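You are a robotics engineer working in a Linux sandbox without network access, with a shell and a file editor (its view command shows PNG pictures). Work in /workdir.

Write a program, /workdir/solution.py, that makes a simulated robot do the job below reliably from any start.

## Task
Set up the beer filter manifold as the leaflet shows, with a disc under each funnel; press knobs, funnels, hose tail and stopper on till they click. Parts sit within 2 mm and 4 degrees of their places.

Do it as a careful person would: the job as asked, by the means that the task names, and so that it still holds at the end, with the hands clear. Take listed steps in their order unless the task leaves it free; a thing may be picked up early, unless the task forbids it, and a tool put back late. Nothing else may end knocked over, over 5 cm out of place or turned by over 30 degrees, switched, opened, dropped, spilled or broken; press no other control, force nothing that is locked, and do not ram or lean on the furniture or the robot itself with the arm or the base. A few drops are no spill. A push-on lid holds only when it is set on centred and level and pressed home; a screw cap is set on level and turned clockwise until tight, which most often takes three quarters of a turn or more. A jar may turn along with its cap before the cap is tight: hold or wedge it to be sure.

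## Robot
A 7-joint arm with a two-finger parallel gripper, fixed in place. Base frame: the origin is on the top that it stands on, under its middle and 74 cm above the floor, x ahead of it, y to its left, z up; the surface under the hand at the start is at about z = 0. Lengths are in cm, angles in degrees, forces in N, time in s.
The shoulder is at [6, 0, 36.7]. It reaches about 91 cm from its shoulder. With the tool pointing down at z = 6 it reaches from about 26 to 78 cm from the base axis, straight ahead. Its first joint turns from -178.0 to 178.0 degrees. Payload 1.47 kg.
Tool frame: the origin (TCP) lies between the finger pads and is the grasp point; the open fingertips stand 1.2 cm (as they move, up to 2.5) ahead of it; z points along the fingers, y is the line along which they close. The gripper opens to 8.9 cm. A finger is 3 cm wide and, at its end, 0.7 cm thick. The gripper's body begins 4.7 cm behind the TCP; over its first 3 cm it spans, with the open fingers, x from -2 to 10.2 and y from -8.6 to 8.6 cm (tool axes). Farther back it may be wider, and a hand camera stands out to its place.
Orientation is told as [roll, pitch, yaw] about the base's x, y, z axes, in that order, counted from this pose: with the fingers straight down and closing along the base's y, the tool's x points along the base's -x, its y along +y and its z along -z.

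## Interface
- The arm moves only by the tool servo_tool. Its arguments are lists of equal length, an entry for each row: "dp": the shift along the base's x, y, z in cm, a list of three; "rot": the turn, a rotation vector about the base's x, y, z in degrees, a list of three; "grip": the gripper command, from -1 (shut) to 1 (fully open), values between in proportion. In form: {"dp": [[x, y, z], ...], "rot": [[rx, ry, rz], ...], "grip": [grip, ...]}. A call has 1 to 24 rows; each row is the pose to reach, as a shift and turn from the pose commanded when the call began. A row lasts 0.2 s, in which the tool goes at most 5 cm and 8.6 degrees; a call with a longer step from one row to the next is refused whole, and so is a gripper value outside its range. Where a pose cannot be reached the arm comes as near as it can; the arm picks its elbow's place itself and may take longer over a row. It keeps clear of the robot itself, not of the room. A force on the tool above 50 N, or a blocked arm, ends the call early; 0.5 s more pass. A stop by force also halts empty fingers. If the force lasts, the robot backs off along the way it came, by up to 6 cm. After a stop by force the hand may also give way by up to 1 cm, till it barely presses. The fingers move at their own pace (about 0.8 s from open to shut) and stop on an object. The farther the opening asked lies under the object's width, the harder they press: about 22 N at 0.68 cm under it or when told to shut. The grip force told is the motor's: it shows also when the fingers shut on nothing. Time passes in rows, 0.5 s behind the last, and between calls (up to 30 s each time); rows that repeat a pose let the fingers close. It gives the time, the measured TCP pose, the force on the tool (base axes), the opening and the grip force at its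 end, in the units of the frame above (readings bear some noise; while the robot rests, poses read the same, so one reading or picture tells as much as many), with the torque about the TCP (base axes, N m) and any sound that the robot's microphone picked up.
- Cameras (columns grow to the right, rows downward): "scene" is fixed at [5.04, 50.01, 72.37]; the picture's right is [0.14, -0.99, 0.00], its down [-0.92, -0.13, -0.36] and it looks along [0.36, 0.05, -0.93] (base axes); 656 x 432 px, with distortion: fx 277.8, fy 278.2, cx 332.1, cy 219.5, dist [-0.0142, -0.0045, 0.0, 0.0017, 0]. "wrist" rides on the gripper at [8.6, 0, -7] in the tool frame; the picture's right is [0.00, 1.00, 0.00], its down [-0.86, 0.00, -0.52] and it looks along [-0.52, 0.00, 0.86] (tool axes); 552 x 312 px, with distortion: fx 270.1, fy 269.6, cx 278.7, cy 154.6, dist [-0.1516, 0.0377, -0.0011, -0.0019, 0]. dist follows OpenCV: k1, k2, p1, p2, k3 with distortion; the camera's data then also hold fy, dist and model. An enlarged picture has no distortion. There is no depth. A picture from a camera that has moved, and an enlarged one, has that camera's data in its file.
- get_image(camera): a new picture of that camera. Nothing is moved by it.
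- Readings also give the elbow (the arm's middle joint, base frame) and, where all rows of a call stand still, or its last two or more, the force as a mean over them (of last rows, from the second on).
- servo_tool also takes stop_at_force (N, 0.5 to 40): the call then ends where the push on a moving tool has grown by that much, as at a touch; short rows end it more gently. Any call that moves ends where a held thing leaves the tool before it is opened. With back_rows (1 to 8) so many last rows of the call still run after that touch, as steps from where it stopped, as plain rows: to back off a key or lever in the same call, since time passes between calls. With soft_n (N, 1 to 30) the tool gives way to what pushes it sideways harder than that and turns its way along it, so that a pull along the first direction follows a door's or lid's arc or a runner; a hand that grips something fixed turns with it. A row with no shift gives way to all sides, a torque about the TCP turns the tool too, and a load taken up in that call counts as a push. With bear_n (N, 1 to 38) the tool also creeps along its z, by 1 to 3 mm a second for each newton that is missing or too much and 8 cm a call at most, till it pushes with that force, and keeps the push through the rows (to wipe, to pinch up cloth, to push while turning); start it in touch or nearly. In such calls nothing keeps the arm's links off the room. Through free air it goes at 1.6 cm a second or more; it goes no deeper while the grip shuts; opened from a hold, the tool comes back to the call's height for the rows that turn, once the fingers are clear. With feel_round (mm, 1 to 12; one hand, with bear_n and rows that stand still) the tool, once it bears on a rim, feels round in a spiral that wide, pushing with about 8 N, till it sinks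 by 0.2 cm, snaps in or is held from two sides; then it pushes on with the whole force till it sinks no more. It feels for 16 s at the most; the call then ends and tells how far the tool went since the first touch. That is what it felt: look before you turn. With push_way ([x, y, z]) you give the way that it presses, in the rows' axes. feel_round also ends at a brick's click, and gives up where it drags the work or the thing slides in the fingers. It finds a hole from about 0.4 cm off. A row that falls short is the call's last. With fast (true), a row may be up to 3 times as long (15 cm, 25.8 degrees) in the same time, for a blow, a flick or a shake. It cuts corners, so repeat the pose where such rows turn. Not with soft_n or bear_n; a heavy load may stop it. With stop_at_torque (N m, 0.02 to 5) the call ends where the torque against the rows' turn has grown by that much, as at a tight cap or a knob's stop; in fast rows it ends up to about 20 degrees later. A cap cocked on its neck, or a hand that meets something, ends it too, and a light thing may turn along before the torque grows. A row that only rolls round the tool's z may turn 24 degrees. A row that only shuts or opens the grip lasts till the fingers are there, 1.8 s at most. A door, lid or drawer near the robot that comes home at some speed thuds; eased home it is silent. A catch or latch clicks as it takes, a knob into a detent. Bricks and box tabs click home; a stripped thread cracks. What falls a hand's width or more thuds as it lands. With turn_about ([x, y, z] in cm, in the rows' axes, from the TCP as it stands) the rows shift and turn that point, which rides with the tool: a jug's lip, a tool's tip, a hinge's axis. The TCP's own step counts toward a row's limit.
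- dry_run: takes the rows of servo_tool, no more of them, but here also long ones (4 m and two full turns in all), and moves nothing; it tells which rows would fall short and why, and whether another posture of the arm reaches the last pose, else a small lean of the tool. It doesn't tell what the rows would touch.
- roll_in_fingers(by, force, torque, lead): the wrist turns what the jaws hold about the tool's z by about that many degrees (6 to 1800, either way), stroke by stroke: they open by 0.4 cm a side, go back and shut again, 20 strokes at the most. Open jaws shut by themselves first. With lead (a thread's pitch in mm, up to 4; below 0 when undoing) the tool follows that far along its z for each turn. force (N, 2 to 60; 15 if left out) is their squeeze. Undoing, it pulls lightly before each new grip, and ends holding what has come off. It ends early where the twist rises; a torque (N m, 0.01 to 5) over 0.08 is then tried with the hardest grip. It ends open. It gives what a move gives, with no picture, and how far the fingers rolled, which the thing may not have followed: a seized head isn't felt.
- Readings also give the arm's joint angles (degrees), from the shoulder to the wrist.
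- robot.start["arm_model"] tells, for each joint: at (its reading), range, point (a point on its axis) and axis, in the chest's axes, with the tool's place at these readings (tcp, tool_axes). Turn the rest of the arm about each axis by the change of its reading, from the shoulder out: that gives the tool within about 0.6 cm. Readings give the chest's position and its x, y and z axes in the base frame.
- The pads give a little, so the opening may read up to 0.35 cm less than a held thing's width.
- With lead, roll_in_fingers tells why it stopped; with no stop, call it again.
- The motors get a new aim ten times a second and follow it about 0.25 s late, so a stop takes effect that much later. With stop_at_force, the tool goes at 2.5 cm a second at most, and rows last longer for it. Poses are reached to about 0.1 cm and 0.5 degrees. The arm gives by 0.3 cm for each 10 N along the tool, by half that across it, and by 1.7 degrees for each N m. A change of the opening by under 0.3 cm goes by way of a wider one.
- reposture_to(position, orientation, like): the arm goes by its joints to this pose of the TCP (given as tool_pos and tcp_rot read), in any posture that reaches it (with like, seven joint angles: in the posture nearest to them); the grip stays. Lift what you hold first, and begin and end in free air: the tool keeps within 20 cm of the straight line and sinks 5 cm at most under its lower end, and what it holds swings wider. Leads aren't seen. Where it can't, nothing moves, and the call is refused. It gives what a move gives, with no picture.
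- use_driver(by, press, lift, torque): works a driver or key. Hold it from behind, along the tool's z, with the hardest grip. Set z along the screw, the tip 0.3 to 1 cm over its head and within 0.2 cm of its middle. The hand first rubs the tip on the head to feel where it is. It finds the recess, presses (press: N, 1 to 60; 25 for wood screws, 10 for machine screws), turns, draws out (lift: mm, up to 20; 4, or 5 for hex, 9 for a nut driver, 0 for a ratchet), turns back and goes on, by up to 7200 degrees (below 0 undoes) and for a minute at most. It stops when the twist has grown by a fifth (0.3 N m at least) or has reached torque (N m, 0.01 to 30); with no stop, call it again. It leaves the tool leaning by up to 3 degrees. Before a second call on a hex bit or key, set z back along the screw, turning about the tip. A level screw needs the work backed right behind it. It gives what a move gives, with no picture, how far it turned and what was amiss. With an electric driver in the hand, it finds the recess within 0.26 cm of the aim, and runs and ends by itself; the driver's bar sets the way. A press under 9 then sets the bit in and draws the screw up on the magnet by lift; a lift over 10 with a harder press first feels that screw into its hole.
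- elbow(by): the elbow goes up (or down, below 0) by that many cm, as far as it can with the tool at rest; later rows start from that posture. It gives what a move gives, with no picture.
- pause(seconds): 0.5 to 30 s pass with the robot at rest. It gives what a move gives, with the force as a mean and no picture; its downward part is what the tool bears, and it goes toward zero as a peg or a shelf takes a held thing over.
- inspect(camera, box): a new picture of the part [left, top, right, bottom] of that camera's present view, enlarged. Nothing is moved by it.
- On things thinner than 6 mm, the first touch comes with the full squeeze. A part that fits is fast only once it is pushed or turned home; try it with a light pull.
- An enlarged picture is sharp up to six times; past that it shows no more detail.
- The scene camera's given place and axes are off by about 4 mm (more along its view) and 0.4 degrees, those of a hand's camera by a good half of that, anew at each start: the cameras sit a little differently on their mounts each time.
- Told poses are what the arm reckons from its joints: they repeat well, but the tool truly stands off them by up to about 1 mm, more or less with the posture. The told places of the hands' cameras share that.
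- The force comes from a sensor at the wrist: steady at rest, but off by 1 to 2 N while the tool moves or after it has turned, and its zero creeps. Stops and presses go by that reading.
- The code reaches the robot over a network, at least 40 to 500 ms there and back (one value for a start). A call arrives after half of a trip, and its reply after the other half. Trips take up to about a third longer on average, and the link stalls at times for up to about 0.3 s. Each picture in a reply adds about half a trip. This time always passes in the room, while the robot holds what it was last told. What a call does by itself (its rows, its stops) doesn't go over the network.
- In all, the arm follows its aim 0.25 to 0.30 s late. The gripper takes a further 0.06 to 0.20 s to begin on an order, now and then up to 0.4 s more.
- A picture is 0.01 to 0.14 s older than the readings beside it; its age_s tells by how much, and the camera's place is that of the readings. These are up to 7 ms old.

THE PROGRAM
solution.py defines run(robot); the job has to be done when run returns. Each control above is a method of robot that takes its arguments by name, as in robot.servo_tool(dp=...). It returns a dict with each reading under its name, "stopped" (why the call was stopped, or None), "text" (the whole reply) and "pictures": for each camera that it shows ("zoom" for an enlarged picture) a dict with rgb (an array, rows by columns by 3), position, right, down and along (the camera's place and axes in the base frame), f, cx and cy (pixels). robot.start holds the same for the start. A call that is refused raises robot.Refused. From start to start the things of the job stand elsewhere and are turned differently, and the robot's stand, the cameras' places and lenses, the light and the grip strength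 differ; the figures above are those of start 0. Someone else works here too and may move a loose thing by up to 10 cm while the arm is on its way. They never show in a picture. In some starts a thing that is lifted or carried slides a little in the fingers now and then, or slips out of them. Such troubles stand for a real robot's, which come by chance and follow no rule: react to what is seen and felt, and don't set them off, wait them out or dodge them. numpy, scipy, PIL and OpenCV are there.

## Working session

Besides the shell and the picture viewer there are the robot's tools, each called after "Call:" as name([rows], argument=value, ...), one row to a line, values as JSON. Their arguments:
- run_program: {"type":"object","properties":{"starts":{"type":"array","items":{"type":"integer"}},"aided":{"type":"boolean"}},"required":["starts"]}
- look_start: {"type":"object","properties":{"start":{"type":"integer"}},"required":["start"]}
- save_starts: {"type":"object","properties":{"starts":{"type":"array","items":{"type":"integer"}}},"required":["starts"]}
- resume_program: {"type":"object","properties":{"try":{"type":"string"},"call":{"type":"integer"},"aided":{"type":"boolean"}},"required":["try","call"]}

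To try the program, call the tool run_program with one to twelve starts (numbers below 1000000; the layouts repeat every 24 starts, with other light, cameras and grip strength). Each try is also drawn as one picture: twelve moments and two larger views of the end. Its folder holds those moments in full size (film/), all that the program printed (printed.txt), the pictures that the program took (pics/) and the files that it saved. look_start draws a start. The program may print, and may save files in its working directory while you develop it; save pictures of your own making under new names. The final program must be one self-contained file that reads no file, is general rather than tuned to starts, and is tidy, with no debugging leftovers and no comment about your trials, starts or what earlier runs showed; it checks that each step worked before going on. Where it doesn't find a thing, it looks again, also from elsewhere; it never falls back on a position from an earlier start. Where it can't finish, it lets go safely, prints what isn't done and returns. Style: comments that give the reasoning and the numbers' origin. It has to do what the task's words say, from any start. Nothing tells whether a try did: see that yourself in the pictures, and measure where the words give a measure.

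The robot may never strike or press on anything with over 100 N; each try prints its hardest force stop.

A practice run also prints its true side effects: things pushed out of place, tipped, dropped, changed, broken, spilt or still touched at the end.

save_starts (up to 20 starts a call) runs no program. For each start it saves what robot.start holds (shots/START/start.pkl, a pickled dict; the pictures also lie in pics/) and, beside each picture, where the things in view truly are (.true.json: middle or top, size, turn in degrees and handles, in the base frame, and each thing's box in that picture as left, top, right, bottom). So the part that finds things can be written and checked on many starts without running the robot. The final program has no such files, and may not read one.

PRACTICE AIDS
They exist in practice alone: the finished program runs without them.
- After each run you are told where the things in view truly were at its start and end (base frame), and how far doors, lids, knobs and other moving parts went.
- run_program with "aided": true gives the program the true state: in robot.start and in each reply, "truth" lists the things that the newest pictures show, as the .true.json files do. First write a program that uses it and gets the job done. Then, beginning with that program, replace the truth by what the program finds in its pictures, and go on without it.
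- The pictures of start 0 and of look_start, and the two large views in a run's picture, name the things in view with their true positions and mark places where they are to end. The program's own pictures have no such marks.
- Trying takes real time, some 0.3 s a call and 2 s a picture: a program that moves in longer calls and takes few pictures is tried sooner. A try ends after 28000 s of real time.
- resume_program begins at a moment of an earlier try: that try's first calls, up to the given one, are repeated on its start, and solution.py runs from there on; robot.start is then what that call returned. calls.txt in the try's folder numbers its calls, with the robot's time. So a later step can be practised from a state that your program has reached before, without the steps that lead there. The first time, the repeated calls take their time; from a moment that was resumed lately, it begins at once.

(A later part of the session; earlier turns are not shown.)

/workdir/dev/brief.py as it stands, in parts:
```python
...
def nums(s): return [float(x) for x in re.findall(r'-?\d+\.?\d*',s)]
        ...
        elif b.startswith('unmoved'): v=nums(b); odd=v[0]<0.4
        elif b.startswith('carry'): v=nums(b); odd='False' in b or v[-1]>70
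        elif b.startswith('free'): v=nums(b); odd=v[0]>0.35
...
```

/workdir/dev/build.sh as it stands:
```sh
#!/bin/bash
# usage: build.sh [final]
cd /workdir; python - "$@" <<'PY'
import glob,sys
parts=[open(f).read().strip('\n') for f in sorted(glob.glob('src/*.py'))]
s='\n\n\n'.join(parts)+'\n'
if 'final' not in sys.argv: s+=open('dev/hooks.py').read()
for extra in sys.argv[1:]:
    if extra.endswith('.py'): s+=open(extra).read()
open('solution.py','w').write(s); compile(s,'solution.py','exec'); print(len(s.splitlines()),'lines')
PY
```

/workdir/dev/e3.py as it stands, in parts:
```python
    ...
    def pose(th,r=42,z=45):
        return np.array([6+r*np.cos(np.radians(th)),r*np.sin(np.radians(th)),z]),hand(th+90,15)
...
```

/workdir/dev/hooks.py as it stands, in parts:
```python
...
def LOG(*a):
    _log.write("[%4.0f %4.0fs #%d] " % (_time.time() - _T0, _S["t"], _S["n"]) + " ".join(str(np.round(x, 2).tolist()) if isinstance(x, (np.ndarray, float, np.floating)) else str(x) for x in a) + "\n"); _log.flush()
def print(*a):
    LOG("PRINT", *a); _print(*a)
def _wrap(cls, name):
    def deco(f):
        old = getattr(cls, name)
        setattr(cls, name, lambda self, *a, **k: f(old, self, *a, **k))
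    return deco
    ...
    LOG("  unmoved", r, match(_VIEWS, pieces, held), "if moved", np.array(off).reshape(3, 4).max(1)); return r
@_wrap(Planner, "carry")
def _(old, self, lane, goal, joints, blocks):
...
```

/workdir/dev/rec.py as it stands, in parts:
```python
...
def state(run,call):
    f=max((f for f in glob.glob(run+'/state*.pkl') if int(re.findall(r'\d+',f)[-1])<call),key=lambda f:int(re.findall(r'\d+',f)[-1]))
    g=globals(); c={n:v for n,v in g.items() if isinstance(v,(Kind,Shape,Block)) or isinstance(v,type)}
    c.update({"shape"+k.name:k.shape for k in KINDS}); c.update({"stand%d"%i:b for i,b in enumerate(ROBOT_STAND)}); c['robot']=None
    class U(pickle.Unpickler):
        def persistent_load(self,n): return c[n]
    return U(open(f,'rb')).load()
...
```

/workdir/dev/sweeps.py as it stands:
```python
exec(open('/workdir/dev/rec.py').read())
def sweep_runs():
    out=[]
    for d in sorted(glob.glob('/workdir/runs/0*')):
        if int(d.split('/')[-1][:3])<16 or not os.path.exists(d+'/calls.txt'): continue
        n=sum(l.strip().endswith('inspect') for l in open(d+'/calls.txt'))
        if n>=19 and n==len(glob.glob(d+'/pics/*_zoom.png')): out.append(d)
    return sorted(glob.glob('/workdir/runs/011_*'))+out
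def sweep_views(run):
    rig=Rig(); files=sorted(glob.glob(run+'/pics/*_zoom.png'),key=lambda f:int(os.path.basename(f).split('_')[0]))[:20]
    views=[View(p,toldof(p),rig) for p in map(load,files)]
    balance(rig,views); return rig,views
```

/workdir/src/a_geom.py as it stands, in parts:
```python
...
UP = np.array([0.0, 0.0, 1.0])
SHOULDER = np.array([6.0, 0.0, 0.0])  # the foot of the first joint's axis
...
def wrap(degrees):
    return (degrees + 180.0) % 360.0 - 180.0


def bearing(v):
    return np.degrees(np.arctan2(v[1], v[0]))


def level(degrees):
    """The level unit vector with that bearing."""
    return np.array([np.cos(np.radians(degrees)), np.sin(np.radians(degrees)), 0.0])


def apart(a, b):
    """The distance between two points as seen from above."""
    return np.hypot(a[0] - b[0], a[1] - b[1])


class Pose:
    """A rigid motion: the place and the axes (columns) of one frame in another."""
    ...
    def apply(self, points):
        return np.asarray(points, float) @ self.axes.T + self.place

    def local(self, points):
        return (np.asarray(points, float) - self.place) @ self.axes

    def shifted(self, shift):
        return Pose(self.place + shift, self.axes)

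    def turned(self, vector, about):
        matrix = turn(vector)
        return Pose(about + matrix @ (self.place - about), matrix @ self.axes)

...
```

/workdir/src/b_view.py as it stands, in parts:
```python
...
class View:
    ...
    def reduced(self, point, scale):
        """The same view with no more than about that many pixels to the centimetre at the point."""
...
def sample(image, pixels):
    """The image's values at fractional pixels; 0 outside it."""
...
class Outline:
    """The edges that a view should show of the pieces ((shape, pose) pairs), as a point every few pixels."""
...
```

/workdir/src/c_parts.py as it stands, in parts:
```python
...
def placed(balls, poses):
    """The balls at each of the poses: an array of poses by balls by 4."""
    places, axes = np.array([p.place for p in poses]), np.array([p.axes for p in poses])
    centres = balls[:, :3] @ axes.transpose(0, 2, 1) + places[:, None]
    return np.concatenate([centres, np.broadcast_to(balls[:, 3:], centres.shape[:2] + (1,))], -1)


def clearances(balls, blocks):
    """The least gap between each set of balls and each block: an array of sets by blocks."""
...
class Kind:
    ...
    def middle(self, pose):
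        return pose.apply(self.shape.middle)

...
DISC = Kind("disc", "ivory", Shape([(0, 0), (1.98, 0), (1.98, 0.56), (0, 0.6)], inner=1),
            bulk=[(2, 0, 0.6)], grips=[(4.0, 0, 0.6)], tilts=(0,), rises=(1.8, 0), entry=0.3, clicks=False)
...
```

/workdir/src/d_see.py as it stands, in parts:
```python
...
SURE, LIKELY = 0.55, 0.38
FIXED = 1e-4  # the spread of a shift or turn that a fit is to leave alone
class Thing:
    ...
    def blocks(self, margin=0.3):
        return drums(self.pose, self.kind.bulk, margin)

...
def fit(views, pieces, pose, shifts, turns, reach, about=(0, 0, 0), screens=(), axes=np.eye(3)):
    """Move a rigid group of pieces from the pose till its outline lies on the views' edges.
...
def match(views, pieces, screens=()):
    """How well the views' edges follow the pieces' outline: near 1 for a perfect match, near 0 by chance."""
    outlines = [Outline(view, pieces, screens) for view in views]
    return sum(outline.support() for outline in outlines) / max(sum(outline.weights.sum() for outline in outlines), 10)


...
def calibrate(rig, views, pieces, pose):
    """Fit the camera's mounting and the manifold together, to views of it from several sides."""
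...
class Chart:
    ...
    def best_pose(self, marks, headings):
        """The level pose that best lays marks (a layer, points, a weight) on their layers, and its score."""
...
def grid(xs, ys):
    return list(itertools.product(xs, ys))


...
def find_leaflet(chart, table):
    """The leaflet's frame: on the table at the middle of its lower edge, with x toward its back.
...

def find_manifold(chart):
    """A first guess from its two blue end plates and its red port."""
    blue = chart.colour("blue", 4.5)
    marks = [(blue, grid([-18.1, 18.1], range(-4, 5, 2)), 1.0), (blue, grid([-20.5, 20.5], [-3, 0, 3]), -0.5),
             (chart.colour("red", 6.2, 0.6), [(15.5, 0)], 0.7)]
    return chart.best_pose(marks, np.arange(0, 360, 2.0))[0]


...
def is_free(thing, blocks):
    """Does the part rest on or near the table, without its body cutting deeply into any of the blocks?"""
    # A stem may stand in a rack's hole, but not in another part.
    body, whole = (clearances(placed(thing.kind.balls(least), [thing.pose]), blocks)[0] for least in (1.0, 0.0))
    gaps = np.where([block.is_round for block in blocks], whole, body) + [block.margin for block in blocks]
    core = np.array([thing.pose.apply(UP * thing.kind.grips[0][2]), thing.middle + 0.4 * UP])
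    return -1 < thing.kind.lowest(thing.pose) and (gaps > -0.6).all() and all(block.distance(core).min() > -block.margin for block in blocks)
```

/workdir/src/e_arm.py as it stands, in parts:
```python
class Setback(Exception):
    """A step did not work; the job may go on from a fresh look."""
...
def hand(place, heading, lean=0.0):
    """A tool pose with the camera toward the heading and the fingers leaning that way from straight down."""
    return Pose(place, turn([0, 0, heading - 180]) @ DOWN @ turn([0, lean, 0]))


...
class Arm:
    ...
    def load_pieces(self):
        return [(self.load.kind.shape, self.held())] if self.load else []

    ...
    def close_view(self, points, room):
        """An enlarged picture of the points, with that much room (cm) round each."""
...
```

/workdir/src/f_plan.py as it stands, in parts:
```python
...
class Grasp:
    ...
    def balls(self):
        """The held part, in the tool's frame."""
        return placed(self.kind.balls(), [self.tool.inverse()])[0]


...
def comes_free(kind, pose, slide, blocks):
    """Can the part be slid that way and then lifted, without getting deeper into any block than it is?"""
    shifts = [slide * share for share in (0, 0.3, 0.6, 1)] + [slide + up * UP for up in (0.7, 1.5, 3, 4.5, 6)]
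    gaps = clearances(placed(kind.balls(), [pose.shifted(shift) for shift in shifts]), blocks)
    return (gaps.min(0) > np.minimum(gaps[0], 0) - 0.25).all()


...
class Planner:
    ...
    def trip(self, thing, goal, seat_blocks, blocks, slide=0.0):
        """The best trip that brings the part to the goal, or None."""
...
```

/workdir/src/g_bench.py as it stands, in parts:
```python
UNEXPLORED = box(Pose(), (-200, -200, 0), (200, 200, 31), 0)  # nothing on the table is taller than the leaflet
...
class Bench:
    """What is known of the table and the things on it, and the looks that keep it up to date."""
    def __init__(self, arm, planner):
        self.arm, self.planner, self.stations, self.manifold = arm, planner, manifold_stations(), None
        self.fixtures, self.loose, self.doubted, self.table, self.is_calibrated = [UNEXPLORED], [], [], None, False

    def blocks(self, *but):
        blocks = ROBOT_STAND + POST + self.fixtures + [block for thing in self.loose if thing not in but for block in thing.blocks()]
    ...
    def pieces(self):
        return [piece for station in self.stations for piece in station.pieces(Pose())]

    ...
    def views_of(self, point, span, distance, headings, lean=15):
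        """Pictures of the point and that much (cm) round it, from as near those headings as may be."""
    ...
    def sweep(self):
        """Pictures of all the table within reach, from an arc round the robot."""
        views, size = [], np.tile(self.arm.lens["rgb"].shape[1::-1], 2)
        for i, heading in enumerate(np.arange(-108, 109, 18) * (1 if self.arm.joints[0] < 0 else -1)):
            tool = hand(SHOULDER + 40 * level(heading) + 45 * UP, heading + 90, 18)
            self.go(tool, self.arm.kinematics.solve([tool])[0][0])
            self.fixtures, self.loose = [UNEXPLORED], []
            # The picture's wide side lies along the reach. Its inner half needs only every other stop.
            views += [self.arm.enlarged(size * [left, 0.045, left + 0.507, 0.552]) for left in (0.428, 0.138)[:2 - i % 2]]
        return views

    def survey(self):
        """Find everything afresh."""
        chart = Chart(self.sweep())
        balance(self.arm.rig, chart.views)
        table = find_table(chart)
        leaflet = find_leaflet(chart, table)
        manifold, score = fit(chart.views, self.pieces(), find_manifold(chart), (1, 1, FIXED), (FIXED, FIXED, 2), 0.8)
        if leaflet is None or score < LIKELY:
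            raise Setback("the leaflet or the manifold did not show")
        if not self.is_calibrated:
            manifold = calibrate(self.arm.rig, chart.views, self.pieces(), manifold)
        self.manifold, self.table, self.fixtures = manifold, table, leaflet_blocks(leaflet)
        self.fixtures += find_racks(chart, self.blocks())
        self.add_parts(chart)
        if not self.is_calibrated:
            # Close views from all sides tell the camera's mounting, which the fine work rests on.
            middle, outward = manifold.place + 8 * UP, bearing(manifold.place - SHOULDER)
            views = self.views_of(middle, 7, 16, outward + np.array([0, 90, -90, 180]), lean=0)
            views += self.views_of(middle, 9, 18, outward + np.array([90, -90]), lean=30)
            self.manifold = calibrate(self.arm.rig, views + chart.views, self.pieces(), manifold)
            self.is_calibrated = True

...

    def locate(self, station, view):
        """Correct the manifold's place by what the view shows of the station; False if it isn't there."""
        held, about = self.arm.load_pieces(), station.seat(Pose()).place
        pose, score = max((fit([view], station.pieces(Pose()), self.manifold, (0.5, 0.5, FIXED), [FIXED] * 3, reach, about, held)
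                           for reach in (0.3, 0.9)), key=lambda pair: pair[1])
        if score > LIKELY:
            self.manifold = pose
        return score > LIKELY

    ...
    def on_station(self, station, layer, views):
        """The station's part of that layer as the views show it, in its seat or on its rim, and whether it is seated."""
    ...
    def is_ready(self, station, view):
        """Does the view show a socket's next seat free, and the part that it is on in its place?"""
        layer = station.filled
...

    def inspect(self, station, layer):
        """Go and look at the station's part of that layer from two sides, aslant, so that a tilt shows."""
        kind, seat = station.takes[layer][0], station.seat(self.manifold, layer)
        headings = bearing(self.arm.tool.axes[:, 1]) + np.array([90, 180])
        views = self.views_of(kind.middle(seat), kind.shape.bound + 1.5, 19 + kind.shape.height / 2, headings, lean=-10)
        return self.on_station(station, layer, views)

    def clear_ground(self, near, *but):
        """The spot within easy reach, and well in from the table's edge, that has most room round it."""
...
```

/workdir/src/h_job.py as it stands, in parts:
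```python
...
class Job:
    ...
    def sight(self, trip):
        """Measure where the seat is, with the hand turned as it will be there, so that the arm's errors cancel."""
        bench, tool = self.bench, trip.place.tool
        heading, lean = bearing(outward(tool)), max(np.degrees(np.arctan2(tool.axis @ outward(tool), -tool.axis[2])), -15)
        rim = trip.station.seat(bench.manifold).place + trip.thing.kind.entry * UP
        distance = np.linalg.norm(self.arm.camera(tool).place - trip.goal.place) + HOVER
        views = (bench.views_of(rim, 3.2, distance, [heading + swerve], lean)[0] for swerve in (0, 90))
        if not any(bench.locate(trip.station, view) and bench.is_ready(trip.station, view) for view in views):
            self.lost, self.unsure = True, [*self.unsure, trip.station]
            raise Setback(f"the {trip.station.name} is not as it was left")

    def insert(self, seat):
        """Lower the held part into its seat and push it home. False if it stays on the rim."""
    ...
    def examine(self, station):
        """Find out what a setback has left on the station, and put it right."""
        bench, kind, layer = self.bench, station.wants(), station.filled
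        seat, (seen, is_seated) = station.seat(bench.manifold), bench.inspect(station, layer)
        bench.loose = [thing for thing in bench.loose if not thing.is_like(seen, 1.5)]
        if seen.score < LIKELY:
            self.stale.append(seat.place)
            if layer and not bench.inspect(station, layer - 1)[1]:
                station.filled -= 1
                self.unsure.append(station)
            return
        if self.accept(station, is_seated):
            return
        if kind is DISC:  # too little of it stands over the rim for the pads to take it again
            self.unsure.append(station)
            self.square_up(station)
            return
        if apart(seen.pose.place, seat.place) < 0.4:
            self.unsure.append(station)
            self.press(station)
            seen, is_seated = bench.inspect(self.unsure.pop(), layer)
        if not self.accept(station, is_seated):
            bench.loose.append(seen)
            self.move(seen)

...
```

```bash
cd /workdir && cat > dev/t52.py <<'EOF'
exec(open('/workdir/dev/rec.py').read())
run,call=sys.argv[1],int(sys.argv[2])
job=state(run,call+1); b=job.bench
for t in b.loose:
    if t.kind is DISC:
        bl=b.blocks(t)
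        shifts=[up*UP for up in (0,0.7,1.5,3,4.5,6)]
        gaps=clearances(placed(DISC.balls(),[t.pose.shifted(s) for s in shifts]),bl)
        print(t.pose.place.round(2),t.tilt,comes_free(DISC,t.pose,np.zeros(3),bl))
        for i in np.flatnonzero(gaps.min(0)<0.6): print('   ',bl[i].pose.place.round(1),bl[i].half,bl[i].is_round,gaps[:,i].round(2))
print([(f.pose.place.round(1).tolist(),f.half.round(1).tolist()) for f in b.fixtures[4:]])
EOF
for a in "35 409" "49 334" "52 365"; do set -- $a; echo == $a; OMP_NUM_THREADS=1 python dev/t52.py runs/036_start$1 $2; done
```

```text
== 35 409
[ 32.25 -29.49   1.8 ] 0.0 True
    [ 32.3 -29.5   0.9] [1.6 1.6 0.9] True [-0.08  0.6   1.4   2.9   4.4   5.9 ]
    [ 32.3 -29.5   0.9] [1.6 1.6 0.9] True [-0.08  0.6   1.4   2.9   4.4   5.9 ]
[([22.8, -21.2, 1.8], [10.8, 2.0, 1.8]), ([22.8, -21.2, 0.2], [10.8, 3.2, 0.2]), ([44.0, -17.2, 1.2], [5.6, 2.0, 1.2]), ([44.0, -17.2, 0.2], [5.6, 3.2, 0.2]), ([32.3, -29.5, 0.9], [1.6, 1.6, 0.9]), ([32.3, -29.5, 0.9], [1.6, 1.6, 0.9]), ([31.5, -21.5, 0.9], [1.6, 1.6, 0.9])]
== 49 334
[ 34.03 -30.2    1.8 ] 0.0 True
    [ 34.  -30.2   0.9] [1.6 1.6 0.9] True [-0.08  0.6   1.4   2.9   4.4   5.9 ]
[ 32.37 -22.41   1.8 ] 0.0 True
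    [ 32.4 -22.4   0.9] [1.6 1.6 0.9] True [-0.08  0.6   1.4   2.9   4.4   5.9 ]
    [ 32.4 -22.4   0.9] [1.6 1.6 0.9] True [-0.08  0.6   1.4   2.9   4.4   5.9 ]
[([15.6, -21.2, 1.8], [10.8, 2.0, 1.8]), ([15.6, -21.2, 0.2], [10.8, 3.2, 0.2]), ([44.0, -16.8, 1.2], [5.6, 2.0, 1.2]), ([44.0, -16.8, 0.2], [5.6, 3.2, 0.2]), ([34.0, -30.2, 0.9], [1.6, 1.6, 0.9]), ([32.4, -22.4, 0.9], [1.6, 1.6, 0.9]), ([32.4, -22.4, 0.9], [1.6, 1.6, 0.9])]
== 52 365
[ 34.84 -30.56   1.8 ] 0.0 True
    [ 34.8 -30.6   0.9] [1.6 1.6 0.9] True [-0.08  0.6   1.4   2.9   4.4   5.9 ]
    [ 34.8 -30.6   0.9] [1.6 1.6 0.9] True [-0.09  0.6   1.4   2.9   4.4   5.9 ]
[([21.6, -20.4, 1.8], [10.8, 2.0, 1.8]), ([21.6, -20.4, 0.2], [10.8, 3.2, 0.2]), ([44.0, -16.8, 1.2], [5.6, 2.0, 1.2]), ([44.0, -16.8, 0.2], [5.6, 3.2, 0.2]), ([34.8, -30.6, 0.9], [1.6, 1.6, 0.9]), ([34.8, -30.6, 0.9], [1.6, 1.6, 0.9]), ([34.0, -22.6, 0.9], [1.6, 1.6, 0.9])]
```

```bash
cd /workdir && sed -n 1,62p runs/036_start34/log.txt | cut -c1-200 | grep -v "found"; grep -h -A12 "PLAN valve knob" runs/036_start35/log.txt runs/033_start31/log.txt | grep -E "PLAN|insert|FEEL|PRESS|check|PRINT|STOP|heard" | cut -c1-200
```

```text
[   1    1s #1] survey
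[  84  100s #73]   manifold [31.8, 2.41, -0.0] -90.71 rig [-0.07, 0.1, -0.21] [-0.02, 0.03, 0.27] racks 11
[  85  100s #73] PLAN valve knob [17.69, 30.63, 0.0] t0 -> left valve a0 w2.4 tip [0.0, 0.25] gaps 0.86 0.81
[  89  106s #76]   seat True 0.77 d [0.03, -0.04]
[  92  111s #80]   look 0.9 d [0.08, -0.11, 0.0] tilt 0.0 low 0.0 along% 0.06
[  95  116s #83]   look 0.75 d [0.03, 0.02, 0.0] tilt 0.0 low -0.0 along% -0.06
[ 102  126s #90]   took err [-0.04, 0.02, 0.04] gap 2.36 F [-0.3, 0.0, 0.0]
[ 109  133s #92]   carry True len 23.8 of 20.66 s 6.8 calls 2 dj 19.0
[ 110  133s #93]   unmoved True 0.66 if moved [0.28, -0.01, 0.06]
[ 110  133s #94]   load 0.9 d [-0.01, 0.01, -0.06] turn [-0.15, 0.04, 0.0]
[ 141  163s #101]   FEEL [-0.61, 0.25, 1.2]
[ 143  164s #102]     ['heard: pop']
[ 144  166s #103]   insert True [-0.61, 0.18, 0.36] F [0.11, -1.1, -0.69] ['snap', 'pop', 'snap']
[ 148  170s #106]   check valve knob False 0.9 dz 0.01 off 0.77 tilt 0.21 views 1
[ 148  170s #106] PRINT Looking again, as the valve knob is not home.
[ 153  176s #112]   check valve knob False 0.8 dz 0.05 off 0.7 tilt 0.14 views 2
[ 182  176s #112] PLAN valve knob [26.12, 11.72, 4.85] t0 -> left valve a0 w2.4 tip [0.0, 0.05] gaps 0.18 0.64
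[ 193  201s #116]   look 0.91 d [-0.01, -0.03, -0.05] tilt 0.0 low 4.8 along% 0.0
[ 195  206s #119]   look 0.85 d [-0.01, 0.03, 0.04] tilt 0.0 low 4.85 along% 0.0
[ 201  213s #123]     ['heard: pop']
[ 201  213s #123]   took err [0.02, 0.03, 0.02] gap 2.39 F [-0.1, 0.0, -0.1]
[ 203  215s #124]   carry True len 0.38 of 0.38 s 2.2 calls 1 dj 6.4
[ 203  215s #125]   seat True 0.69 d [-0.67, -0.22]
[ 206  219s #127]   carry True len 0.4 of 0.4 s 3.6 calls 2 dj 8.1
[ 207  219s #128]   load 0.91 d [-0.01, 0.02, 0.04] turn [0.16, 0.1, -0.0]
[ 212  224s #131]   insert True [-0.03, -0.02, -0.03] F [-1.47, 0.41, -0.9] ['snap']
[ 214  228s #134]   check valve knob True 0.9 dz 0.0 off 0.03 tilt 0.27 views 1
[ 230  228s #134] PLAN valve knob [23.71, 41.29, 0.0] t0 -> middle valve a-6 w2.4 tip [-0.06, 0.4] gaps 3.95 0.8
[ 235  237s #137]   seat True 0.78 d [0.16, -0.01]
[ 238  242s #142]   look 0.87 d [0.29, -0.12, 0.0] tilt 0.0 low 0.0 along% 0.04
[ 241  246s #145]   look 0.89 d [-0.03, 0.01, 0.0] tilt 0.0 low 0.0 along% 0.21
[ 247  254s #149]   took err [-0.0, -0.02, -0.02] gap 2.36 F [0.0, -0.1, -0.5]
[ 261  268s #153]   carry True len 72.39 of 39.24 s 13.7 calls 4 dj 27.72
[ 263  268s #154]   unmoved True 0.28 if moved [0.31, 0.01, 0.12]
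[ 264  268s #155]   load 0.86 d [0.02, 0.01, -0.03] turn [-0.49, -0.47, 0.05]
[ 270  274s #159]   insert True [-0.01, -0.03, -0.05] F [-0.53, 0.07, -0.25] ['snap']
[ 271  276s #160]     ['heard: pop']
[ 273  278s #162]   check valve knob True 0.89 dz 0.02 off 0.03 tilt 0.19 views 1
[ 273  278s #162] PRINT Looking again, as the valve knob is not home.
[ 278  284s #168]   check valve knob True 0.86 dz 0.04 off 0.01 tilt 0.11 views 2
[ 285  298s #173]   PRESSED ['snap', 'pop', 'snap']
[ 294  310s #181]   check valve knob True 0.9 dz 0.03 off 0.08 tilt 0.24 views 2
[ 306  310s #181] PLAN valve knob [42.02, 44.57, 0.0] t0 -> right valve a-6 w2.4 tip [-0.06, 0.4] gaps 3.64 0.85
[ 311  322s #185]   seat True 0.78 d [0.23, 0.05]
[ 315  329s #190]   look 0.86 d [0.23, -0.11, 0.0] tilt 0.0 low 0.0 along% 0.14
[ 317  333s #193]   look 0.85 d [-0.01, 0.01, 0.0] tilt 0.0 low 0.0 along% 0.43
[ 323  344s #200]   took err [-0.04, 0.02, 0.0] gap 2.36 F [0.0, 0.0, -0.3]
[ 331  354s #202]     ['heard: thud']
[ 331  354s #202]     STOPPED stopped in row 17: the held thing left the tool; the commanded pose is now the measured one [41.79, -5.82, 11.07] [0.0, 1.8, -1.4] 0.0
[ 331  354s #202] PRINT Looking again, as it slipped out of the fingers.
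[ 337  362s #209]   check valve knob False 0.0 dz 0.0 off 0.02 tilt 3.51 views 2
[ 357  399s #226] look_round [26.25, -7.25, 4.8] gone [] new []
[ 368  416s #236] look_round [41.79, -5.82, 11.07] gone [] new [('valve knob', [49.0, -4.6, 1.0], 0, np.float64(0.91))]
[ 375  416s #236] PLAN valve knob [49.03, -4.57, 0.0] t0 -> right valve a-6 w2.4 tip [0.54, 0.39] gaps 1.02 0.79
[ 380  426s #239]   seat True 0.75 d [0.0, -0.01]
[ 383  434s #244]   look 0.88 d [-0.03, 0.03, 0.0] tilt 0.0 low 0.0 along% 0.11
[ 386  438s #247]   look 0.92 d [0.05, -0.01, 0.0] tilt 0.0 low 0.0 along% 0.23
[ 391  445s #251]   took err [-0.01, 0.0, 0.01] gap 2.36 F [0.1, 0.1, -0.2]
[ 400  454s #254]   carry True len 21.72 of 21.38 s 9.1 calls 3 dj 4.88
[ 401  454s #255]   unmoved True 0.27 if moved [0.44, 0.03, 0.03]
[ 402  454s #256]   load 0.84 d [0.02, 0.01, 0.01] turn [-0.1, -0.26, 0.01]
[ 103  120s #72] PLAN valve knob [44.85, 34.74, 0.0] t0 -> left valve a0 w2.4 tip [0.0, 0.25] gaps 4.11 0.82
[ 127  161s #94]   insert True [0.02, -0.02, -0.01] F [0.08, -0.21, 0.5] ['snap']
[ 130  164s #97]   check valve knob True 0.92 dz -0.03 off 0.02 tilt 0.22 views 1
[ 131  164s #97] PLAN valve knob [0.44, 43.62, 0.0] t0 -> middle valve a0 w2.4 tip [0.0, 0.25] gaps 4.1 0.83
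[ 161  209s #123]   insert True [0.07, 0.02, -0.05] F [-0.17, 0.21, -2.5] []
[ 164  213s #126]   check valve knob True 0.91 dz 0.12 off 0.08 tilt 0.08 views 1
[ 164  213s #126] PRINT Looking again, as the valve knob is not home.
[ 169  221s #132]   check valve knob True 0.9 dz 0.21 off 0.1 tilt 0.21 views 2
[ 176  235s #137]   PRESSED ['snap']
[ 190  242s #143] PLAN valve knob [45.94, 53.42, 0.0] t0 -> right valve a-13 w2.4 tip [-0.09, 0.56] gaps 3.85 0.85
[ 235  306s #174]   insert True [-0.04, 0.08, -0.15] F [-0.43, 0.2, -1.55] []
[ 237  309s #177]   check valve knob True 0.9 dz 0.13 off 0.21 tilt 0.11 views 1
[ 237  309s #177] PRINT Looking again, as the valve knob is not home.
[ 243  317s #183]   check valve knob True 0.89 dz 0.18 off 0.17 tilt 0.13 views 2
[ 251  334s #189]   PRESSED ['snap']
[  91  101s #74] PLAN valve knob [37.6, 15.1, 0.0] t0 -> left valve a0 w2.4 tip [0.0, 0.25] gaps 3.66 0.77
[ 121  144s #105]   insert True [-0.04, 0.01, -0.01] F [-0.22, -0.06, -0.4] ['snap']
[ 123  147s #108]   check valve knob True 0.91 dz 0.0 off 0.03 tilt 0.33 views 1
[ 124  147s #108] PLAN valve knob [44.63, 20.78, 0.0] t0 -> middle valve a0 w2.4 tip [0.0, 0.25] gaps 3.83 0.79
[ 158  180s #131]   insert True [-0.04, -0.05, 0.02] F [0.0, 0.21, -2.5] ['snap']
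[ 161  184s #134]   check valve knob True 0.9 dz -0.0 off 0.04 tilt 0.26 views 1
[ 168  184s #134] PLAN valve knob [13.56, 53.35, 0.0] t0 -> right valve a-13 w2.4 tip [0.52, 0.52] gaps 5.96 0.5
[ 222  238s #165]   insert True [0.02, -0.0, -0.05] F [-0.07, 0.12, -0.7] []
[ 226  242s #168]   check valve knob True 0.85 dz 0.04 off 0.03 tilt 0.15 views 1
[ 226  242s #168] PRINT Looking again, as the valve knob is not home.
[ 231  248s #174]   check valve knob True 0.83 dz 0.02 off 0.02 tilt 0.36 views 2
[ 241  261s #179]   PRESSED ['snap']
```

```bash
cd /workdir && python - <<'EOF'
import sys; sys.path.insert(0,'dev'); from sub import sub
sub('d_see.py',
('''def find_manifold(chart):
    """A first guess from its two blue end plates and its red port."""
''','''def slid(views, pieces, guess, about=(0, 0, 0), screens=()):
    """The level pose within 1.8 cm and 9 degrees of the guess at which the pieces' outline agrees best, and how well."""
    centre, steps = guess.apply(about), np.arange(-1.8, 1.81, 0.2)
    outlines = [Outline(view.reduced(centre, 10), [(shape, guess @ own) for shape, own in pieces], screens) for view in views]
    shifts, results = np.array([(x, y, 0) for x, y in grid(steps, steps)]), []
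    for degrees in np.arange(-9, 9.1, 0.75):
        pose, total = guess.turned(degrees * UP, centre), np.zeros(len(shifts))
        for outline in outlines:
            pixels = outline.view.pixels(pose.apply(guess.local(outline.points)) + shifts[:, None])
            total += (sample(outline.view.field, pixels) * outline.doubled).sum(2) @ outline.weights
        results.append((pose.shifted(shifts[total.argmax()]), total.max()))
    return max(results, key=lambda pair: pair[1])


def find_manifold(chart, pieces):
    """Guesses come from its two blue end plates and its red port; the outlines of its fittings settle which one holds."""
'''),
('''    return chart.best_pose(marks, np.arange(0, 360, 2.0))[0]
''','''    guesses = sorted((chart.best_pose(marks, sector) for sector in np.arange(0, 360, 2.0).reshape(12, -1)), key=lambda pair: -pair[1])
    return max((slid(chart.views, pieces, pose) for pose, _ in guesses[:4]), key=lambda pair: pair[1])[0]
'''),
('''thing.middle + 0.4 * UP])
    return -1''','''thing.middle + min(0.4, thing.kind.shape.height / 4) * UP])
    return -1'''))
sub('g_bench.py',
('''        self.fixtures, self.loose, self.doubted, self.table, self.is_calibrated = [UNEXPLORED], [], [], None, False
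''','''        self.fixtures, self.loose, self.doubted, self.table, self.is_calibrated = [UNEXPLORED], [], [], None, False
        self.arcs = itertools.cycle(((40, 0), (44, 9), (38, -5)))  # each sweep's radius, and the offset of its stops
'''),
('''        views, size = [], np.tile(self.arm.lens["rgb"].shape[1::-1], 2)
        for i, heading in enumerate(np.arange(-108, 109, 18) * (1 if self.arm.joints[0] < 0 else -1)):
            tool = hand(SHOULDER + 40 * level(heading) + 45 * UP, heading + 90, 18)
''','''        views, size, (radius, offset) = [], np.tile(self.arm.lens["rgb"].shape[1::-1], 2), next(self.arcs)
        for i, heading in enumerate(offset + np.arange(-108, 109, 18) * (1 if self.arm.joints[0] < 0 else -1)):
            tool = hand(SHOULDER + radius * level(heading) + 45 * UP, heading + 90, 18)
'''),
('''        leaflet = find_leaflet(chart, table)
        manifold, score = fit(chart.views, self.pieces(), find_manifold(chart), (1, 1, FIXED), (FIXED, FIXED, 2), 0.8)
        if leaflet is None or score < LIKELY:
            raise Setback("the leaflet or the manifold did not show")
        if not self.is_calibrated:
            manifold = calibrate(self.arm.rig, chart.views, self.pieces(), manifold)
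''','''        leaflet, manifold = find_leaflet(chart, table), find_manifold(chart, self.pieces())
        if not self.is_calibrated:
            self.arm.rig.error = Pose()
            manifold = calibrate(self.arm.rig, chart.views, self.pieces(), manifold)
        manifold, score = fit(chart.views, self.pieces(), manifold, (0.5, 0.5, FIXED), (FIXED, FIXED, 1), 0.4)
        if leaflet is None or score < LIKELY:
            raise Setback("the leaflet or the manifold did not show")
'''),
('''    def locate(self, station, view):
''','''    def realign(self, station):
        """Correct the manifold's place and turn by a wide view of the station, as work on it may have shifted it."""
        about, held = station.spot + 6 * UP, self.arm.load_pieces()
        views = [self.arm.close_view(self.manifold.apply(about), 14)]
        guess = slid(views, self.pieces(), self.manifold, about, held)[0]
        pose, score = fit(views, self.pieces(), guess, (0.5, 0.5, FIXED), (FIXED, FIXED, 1), 0.4, about, held)
        if score > max(LIKELY, 0.1 + match(views, [(shape, self.manifold @ own) for shape, own in self.pieces()], held)):
            self.manifold = pose

    def locate(self, station, view):
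'''),
('''        headings = bearing(self.arm.tool.axes[:, 1]) + np.array([90, 180])
        views = self.views_of(kind.middle(seat), kind.shape.bound + 1.5, 19 + kind.shape.height / 2, headings, lean=-10)
        return self.on_station(station, layer, views)
''','''        headings = bearing(self.arm.tool.axes[:, 1]) + np.array([90, 180])
        views = self.views_of(kind.middle(seat), kind.shape.bound + 1.5, 19 + kind.shape.height / 2, headings, lean=-10)
        self.realign(station)
        return self.on_station(station, layer, views[::-1])
'''))
sub('h_job.py',
('''        views = (bench.views_of(rim, 3.2, distance, [heading + swerve], lean)[0] for swerve in (0, 90))
        if not any(bench.locate(trip.station, view) and bench.is_ready(trip.station, view) for view in views):
            self.lost, self.unsure = True, [*self.unsure, trip.station]
            raise Setback(f"the {trip.station.name} is not as it was left")
''','''        for swerve in (0, 90):
            view = bench.views_of(rim, 3.2, distance, [heading + swerve], lean)[0]
            bench.realign(trip.station)
            if bench.locate(trip.station, view) and bench.is_ready(trip.station, view):
                return
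        self.lost, self.unsure = True, [*self.unsure, trip.station]
        raise Setback(f"the {trip.station.name} is not as it was left")
'''))
sub('h_job.py',
('''        seat, (seen, is_seated) = station.seat(bench.manifold), bench.inspect(station, layer)
''','''        seen, is_seated = bench.inspect(station, layer)
        seat = station.seat(bench.manifold)
'''))
s=open('dev/hooks.py').read()
s=s.replace('''@_wrap(Planner, "carry")''','''@_wrap(Bench, "realign")
def _(old, self, st):
    a = self.manifold; old(self, st); b = self.manifold
    if a is not b: LOG("  realigned", match(_VIEWS, [(s, b @ p) for s, p in self.pieces()], self.arm.load_pieces()), "d", (b.apply(st.spot) - a.apply(st.spot))[:2], wrap(bearing(b.axes[:, 0]) - bearing(a.axes[:, 0])))
@_wrap(Planner, "carry")''')
open('dev/hooks.py','w').write(s)
s=open('dev/brief.py').read()
s=s.replace("        elif b.startswith('carry')","        elif b.startswith('realigned'): v=nums(b); odd=max(map(abs,v[1:3]))>0.25 or abs(v[3])>0.7\n        elif b.startswith('carry')")
open('dev/brief.py','w').write(s)
EOF
cat dev/t41.py; grep -h "is not where it was" -B8 -A4 runs/0[23]*/log.txt | grep -E "PLAN|look_round|not where" | cut -c1-250 | head -30
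```

```text
"""survey perception on all recorded sweeps, against the truth of the layout"""
import time,json
exec(open('/workdir/dev/sweeps.py').read())
class FakeArm: pass
runs=sweep_runs(); part=int(sys.argv[1]); runs=[r for r in runs if len(sys.argv)<3 or any(a in r for a in sys.argv[2:])]
for run in runs[part::2]:
    rig,V=sweep_views(run); arm=FakeArm(); arm.rig=rig; b=Bench(arm,None); b.sweep=lambda:V; b.views_of=lambda *a,**k:[]
    t0=time.time(); b.survey(); s=int(run.split('start')[1])
    T=[]
    for f in glob.glob('/workdir/shots/%d/pics/*.true.json'%s):
        j=json.load(open(f)); T+=j if isinstance(j,list) else j.get('things',[])
    odd=[]
    for t in b.loose:
        d=min([np.linalg.norm(t.middle-x['centre']) for x in T if x['name'].endswith(t.kind.name)] or [0])
        if d>0.7 and t.kind not in (TAIL,STOPPER) or t.score<0.6 or t.tilt>4: odd.append('%s%s:%.2f t%d d%.1f'%(t.kind.name[-4:],t.middle.round().astype(int).tolist(),t.score,t.tilt,d))
    print(run[-11:],len(b.loose),'racks',(len(b.fixtures)-7)/2,'%.0fs'%(time.time()-t0),odd,flush=True)
[ 103  123s #73] PLAN valve knob [41.17, 20.02, 0.0] t0 -> left valve a0 w2.4 tip [0.0, 0.25] gaps 3.99 0.79
[ 110  137s #82] PRINT Looking again, as the valve knob is not where it was.
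[ 119  154s #92] look_round [41.26, 19.96, 1.0] gone [] new [('valve knob', [46.8, 16.6, 1.0], 0, np.float64(0.87))]
[ 119  154s #92] PLAN valve knob [46.83, 16.6, -0.0] t0 -> left valve a0 w2.4 tip [0.0, 0.25] gaps 1.59 0.79
[ 565  786s #517] PRINT Looking again, as the manifold is not where it was.
[ 567  679s #497] PLAN funnel [18.74, 23.54, 0.0] t0 -> middle socket a0 w5.6 tip [0.0, 4.3] gaps 2.93 4.86
[ 571  687s #504] PRINT Looking again, as the funnel is not where it was.
[ 580  701s #514] look_round [18.74, 23.54, 3.4] gone [] new [('funnel', [19.0, 16.4, 3.4], 0, np.float64(0.94))]
[ 583  701s #514] PLAN funnel [18.96, 16.38, 0.0] t0 -> middle socket a6 w5.6 tip [0.16, 4.31] gaps 2.47 4.4
[ 216  242s #190] PLAN stopper [47.99, -5.41, 0.0] t0 -> black port a0 w2.1 tip [0.0, 1.55] gaps 1.52 0.42
[ 224  252s #198] PRINT Looking again, as the stopper is not where it was.
[ 235  268s #208] look_round [48.0, -5.32, 1.6] gone [] new [('stopper', [49.8, -12.5, 1.0], 91, np.float64(0.61))]
[ 237  268s #208] PLAN stopper [49.45, -10.93, 1.07] t90 -> black port a90 w2.1 tip [0.5, 3.55] gaps 0.47 0.39
[ 178  194s #144] look_round [33.29, 20.92, 4.8] gone [] new []
[ 192  210s #154] look_round [38.61, 53.37, 11.82] gone [] new [('valve knob', [36.8, 57.2, 1.6], 0, np.float64(0.63))]
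[ 193  210s #154] PLAN valve knob [36.82, 57.18, 0.61] t0 -> middle valve a0 w2.4 tip [0.0, 0.0] gaps 3.16 0.62
[ 197  215s #159] PRINT Looking again, as the valve knob is not where it was.
[ 208  229s #169] look_round [36.82, 57.18, 1.61] gone [] new [('valve knob', [36.6, 57.2, 1.2], 91, np.float64(0.87))]
[ 212  229s #169] PLAN valve knob [37.6, 56.92, 1.24] t90 -> middle valve a-40 w2.4 tip [0.14, 0.18] gaps 0.86 0.58
[ 345  372s #262] look_round [28.05, 36.37, 5.0] gone [] new [('hose tail', [34.6, 24.5, 2.4], 0, np.float64(0.84))]
[ 353  388s #272] look_round [33.49, 26.68, 18.13] gone [] new []
[ 354  388s #272] PLAN hose tail [34.62, 24.46, 0.0] t0 -> red port a0 w2.1 tip [0.0, 1.55] gaps 1.23 0.39
[ 360  399s #280] PRINT Looking again, as the hose tail is not where it was.
[ 371  415s #290] look_round [34.58, 24.31, 2.45] gone [] new [('hose tail', [34.6, 24.3, 2.4], 0, np.float64(0.65))]
[ 371  415s #290] PLAN hose tail [34.61, 24.27, 0.0] t0 -> red port a0 w2.1 tip [0.0, 1.55] gaps 1.07 0.39
[ 377  427s #298] PRINT Looking again, as the hose tail is not where it was.
[ 387  443s #308] look_round [34.58, 24.31, 2.45] gone [] new [('hose tail', [34.6, 24.3, 2.4], 0, np.float64(0.49))]
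[ 387  443s #308] PLAN hose tail [34.59, 24.29, 0.0] t0 -> red port a0 w2.1 tip [0.0, 1.55] gaps 1.09 0.39
[ 394  454s #316] PRINT Looking again, as the hose tail is not where it was.
[ 405  470s #326] look_round [34.57, 24.3, 2.45] gone [] new []
```

```bash
cd /workdir && python - <<'EOF'
s=open('dev/t41.py').read()
s=s.replace("b=Bench(arm,None);","b=Bench(arm,None); rig.error=Pose();").replace("    print(run[-11:],","    dup=sum(apart(p.middle,q.middle)<2 for p,q in itertools.combinations(b.loose,2))\n    print(run[-11:],'DUP'*dup,")
open('dev/t41.py','w').write(s)
EOF
(OMP_NUM_THREADS=1 python dev/t41.py 0 > /tmp/o0.txt 2>&1 &  OMP_NUM_THREADS=1 python dev/t41.py 1 > /tmp/o1.txt 2>&1; wait); sort /tmp/o0.txt /tmp/o1.txt | cut -c1-200
```

```text
Still running in the background as job /tmp/bash_jobs.1000/73ebfe90405e (pid 8072).
```

```bash
cd /workdir; cat /tmp/bash_jobs.1000/73ebfe90405e/stdout /tmp/bash_jobs.1000/73ebfe90405e/stderr | cut -c1-200
```

```text
/011_start1  17 racks 2.0 29s []
/011_start2  17 racks 2.0 29s []
/011_start3  17 racks 2.0 102s ['head[23, -41, 2]:0.66 t75 d0.3']
/011_start4  17 racks 2.0 97s ['head[27, -13, 2]:0.69 t70 d0.2']
/011_start5  17 racks 2.0 30s []
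/011_start6  17 racks 2.0 33s ['tail[32, -28, 1]:0.64 t87 d0.0']
/011_start7  17 racks 2.0 27s ['tail[53, -12, 1]:0.65 t89 d0.0']
/011_start8  17 racks 2.0 29s []
/011_start9  17 racks 2.0 29s []
/016_start2  17 racks 2.0 34s []
/016_start3  17 racks 2.0 102s ['head[23, -41, 2]:0.63 t74 d0.3']
/016_start6  17 racks 2.0 31s ['tail[32, -28, 1]:0.65 t86 d0.0']
/016_start7  17 racks 2.0 30s ['tail[53, -12, 1]:0.65 t89 d0.0']
/021_start1  17 racks 2.0 33s []
/021_start4  17 racks 2.0 112s ['head[27, -13, 2]:0.72 t70 d0.2']
/021_start5  17 racks 2.0 29s []
/021_start8  17 racks 2.0 27s []
/023_start9  17 racks 2.0 27s []
011_start10  17 racks 2.0 32s ['head[45, -41, 4]:0.81 t0 d1.0']
011_start11  17 racks 2.0 29s []
023_start10  17 racks 2.0 29s ['head[45, -41, 4]:0.82 t0 d1.0']
023_start11  17 racks 2.0 27s []
023_start29  17 racks 2.0 28s []
032_start24  17 racks 2.0 31s []
032_start25  17 racks 2.0 26s []
032_start26  17 racks 2.0 32s []
032_start27  17 racks 2.0 109s ['head[23, -41, 2]:0.59 t75 d0.0']
033_start30  17 racks 2.0 28s ['tail[32, -29, 1]:0.68 t86 d0.0']
033_start31  17 racks 2.0 32s ['tail[53, -12, 1]:0.64 t90 d0.0']
033_start32  17 racks 2.0 27s []
033_start33  17 racks 2.0 35s []
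036_start34  17 racks 2.0 29s []
036_start35  17 racks 2.0 28s []
036_start48  17 racks 2.0 26s []
036_start49  17 racks 2.0 28s []
036_start50  17 racks 2.0 27s []
036_start51  17 racks 2.0 97s ['head[23, -41, 2]:0.61 t75 d0.0']
036_start52  17 racks 2.0 95s ['head[27, -13, 2]:0.68 t70 d0.0']
036_start54  17 racks 2.0 26s ['tail[32, -28, 1]:0.66 t88 d0.0']
```

```bash
cd /workdir && dev/build.sh
```

```text
2037 lines
```

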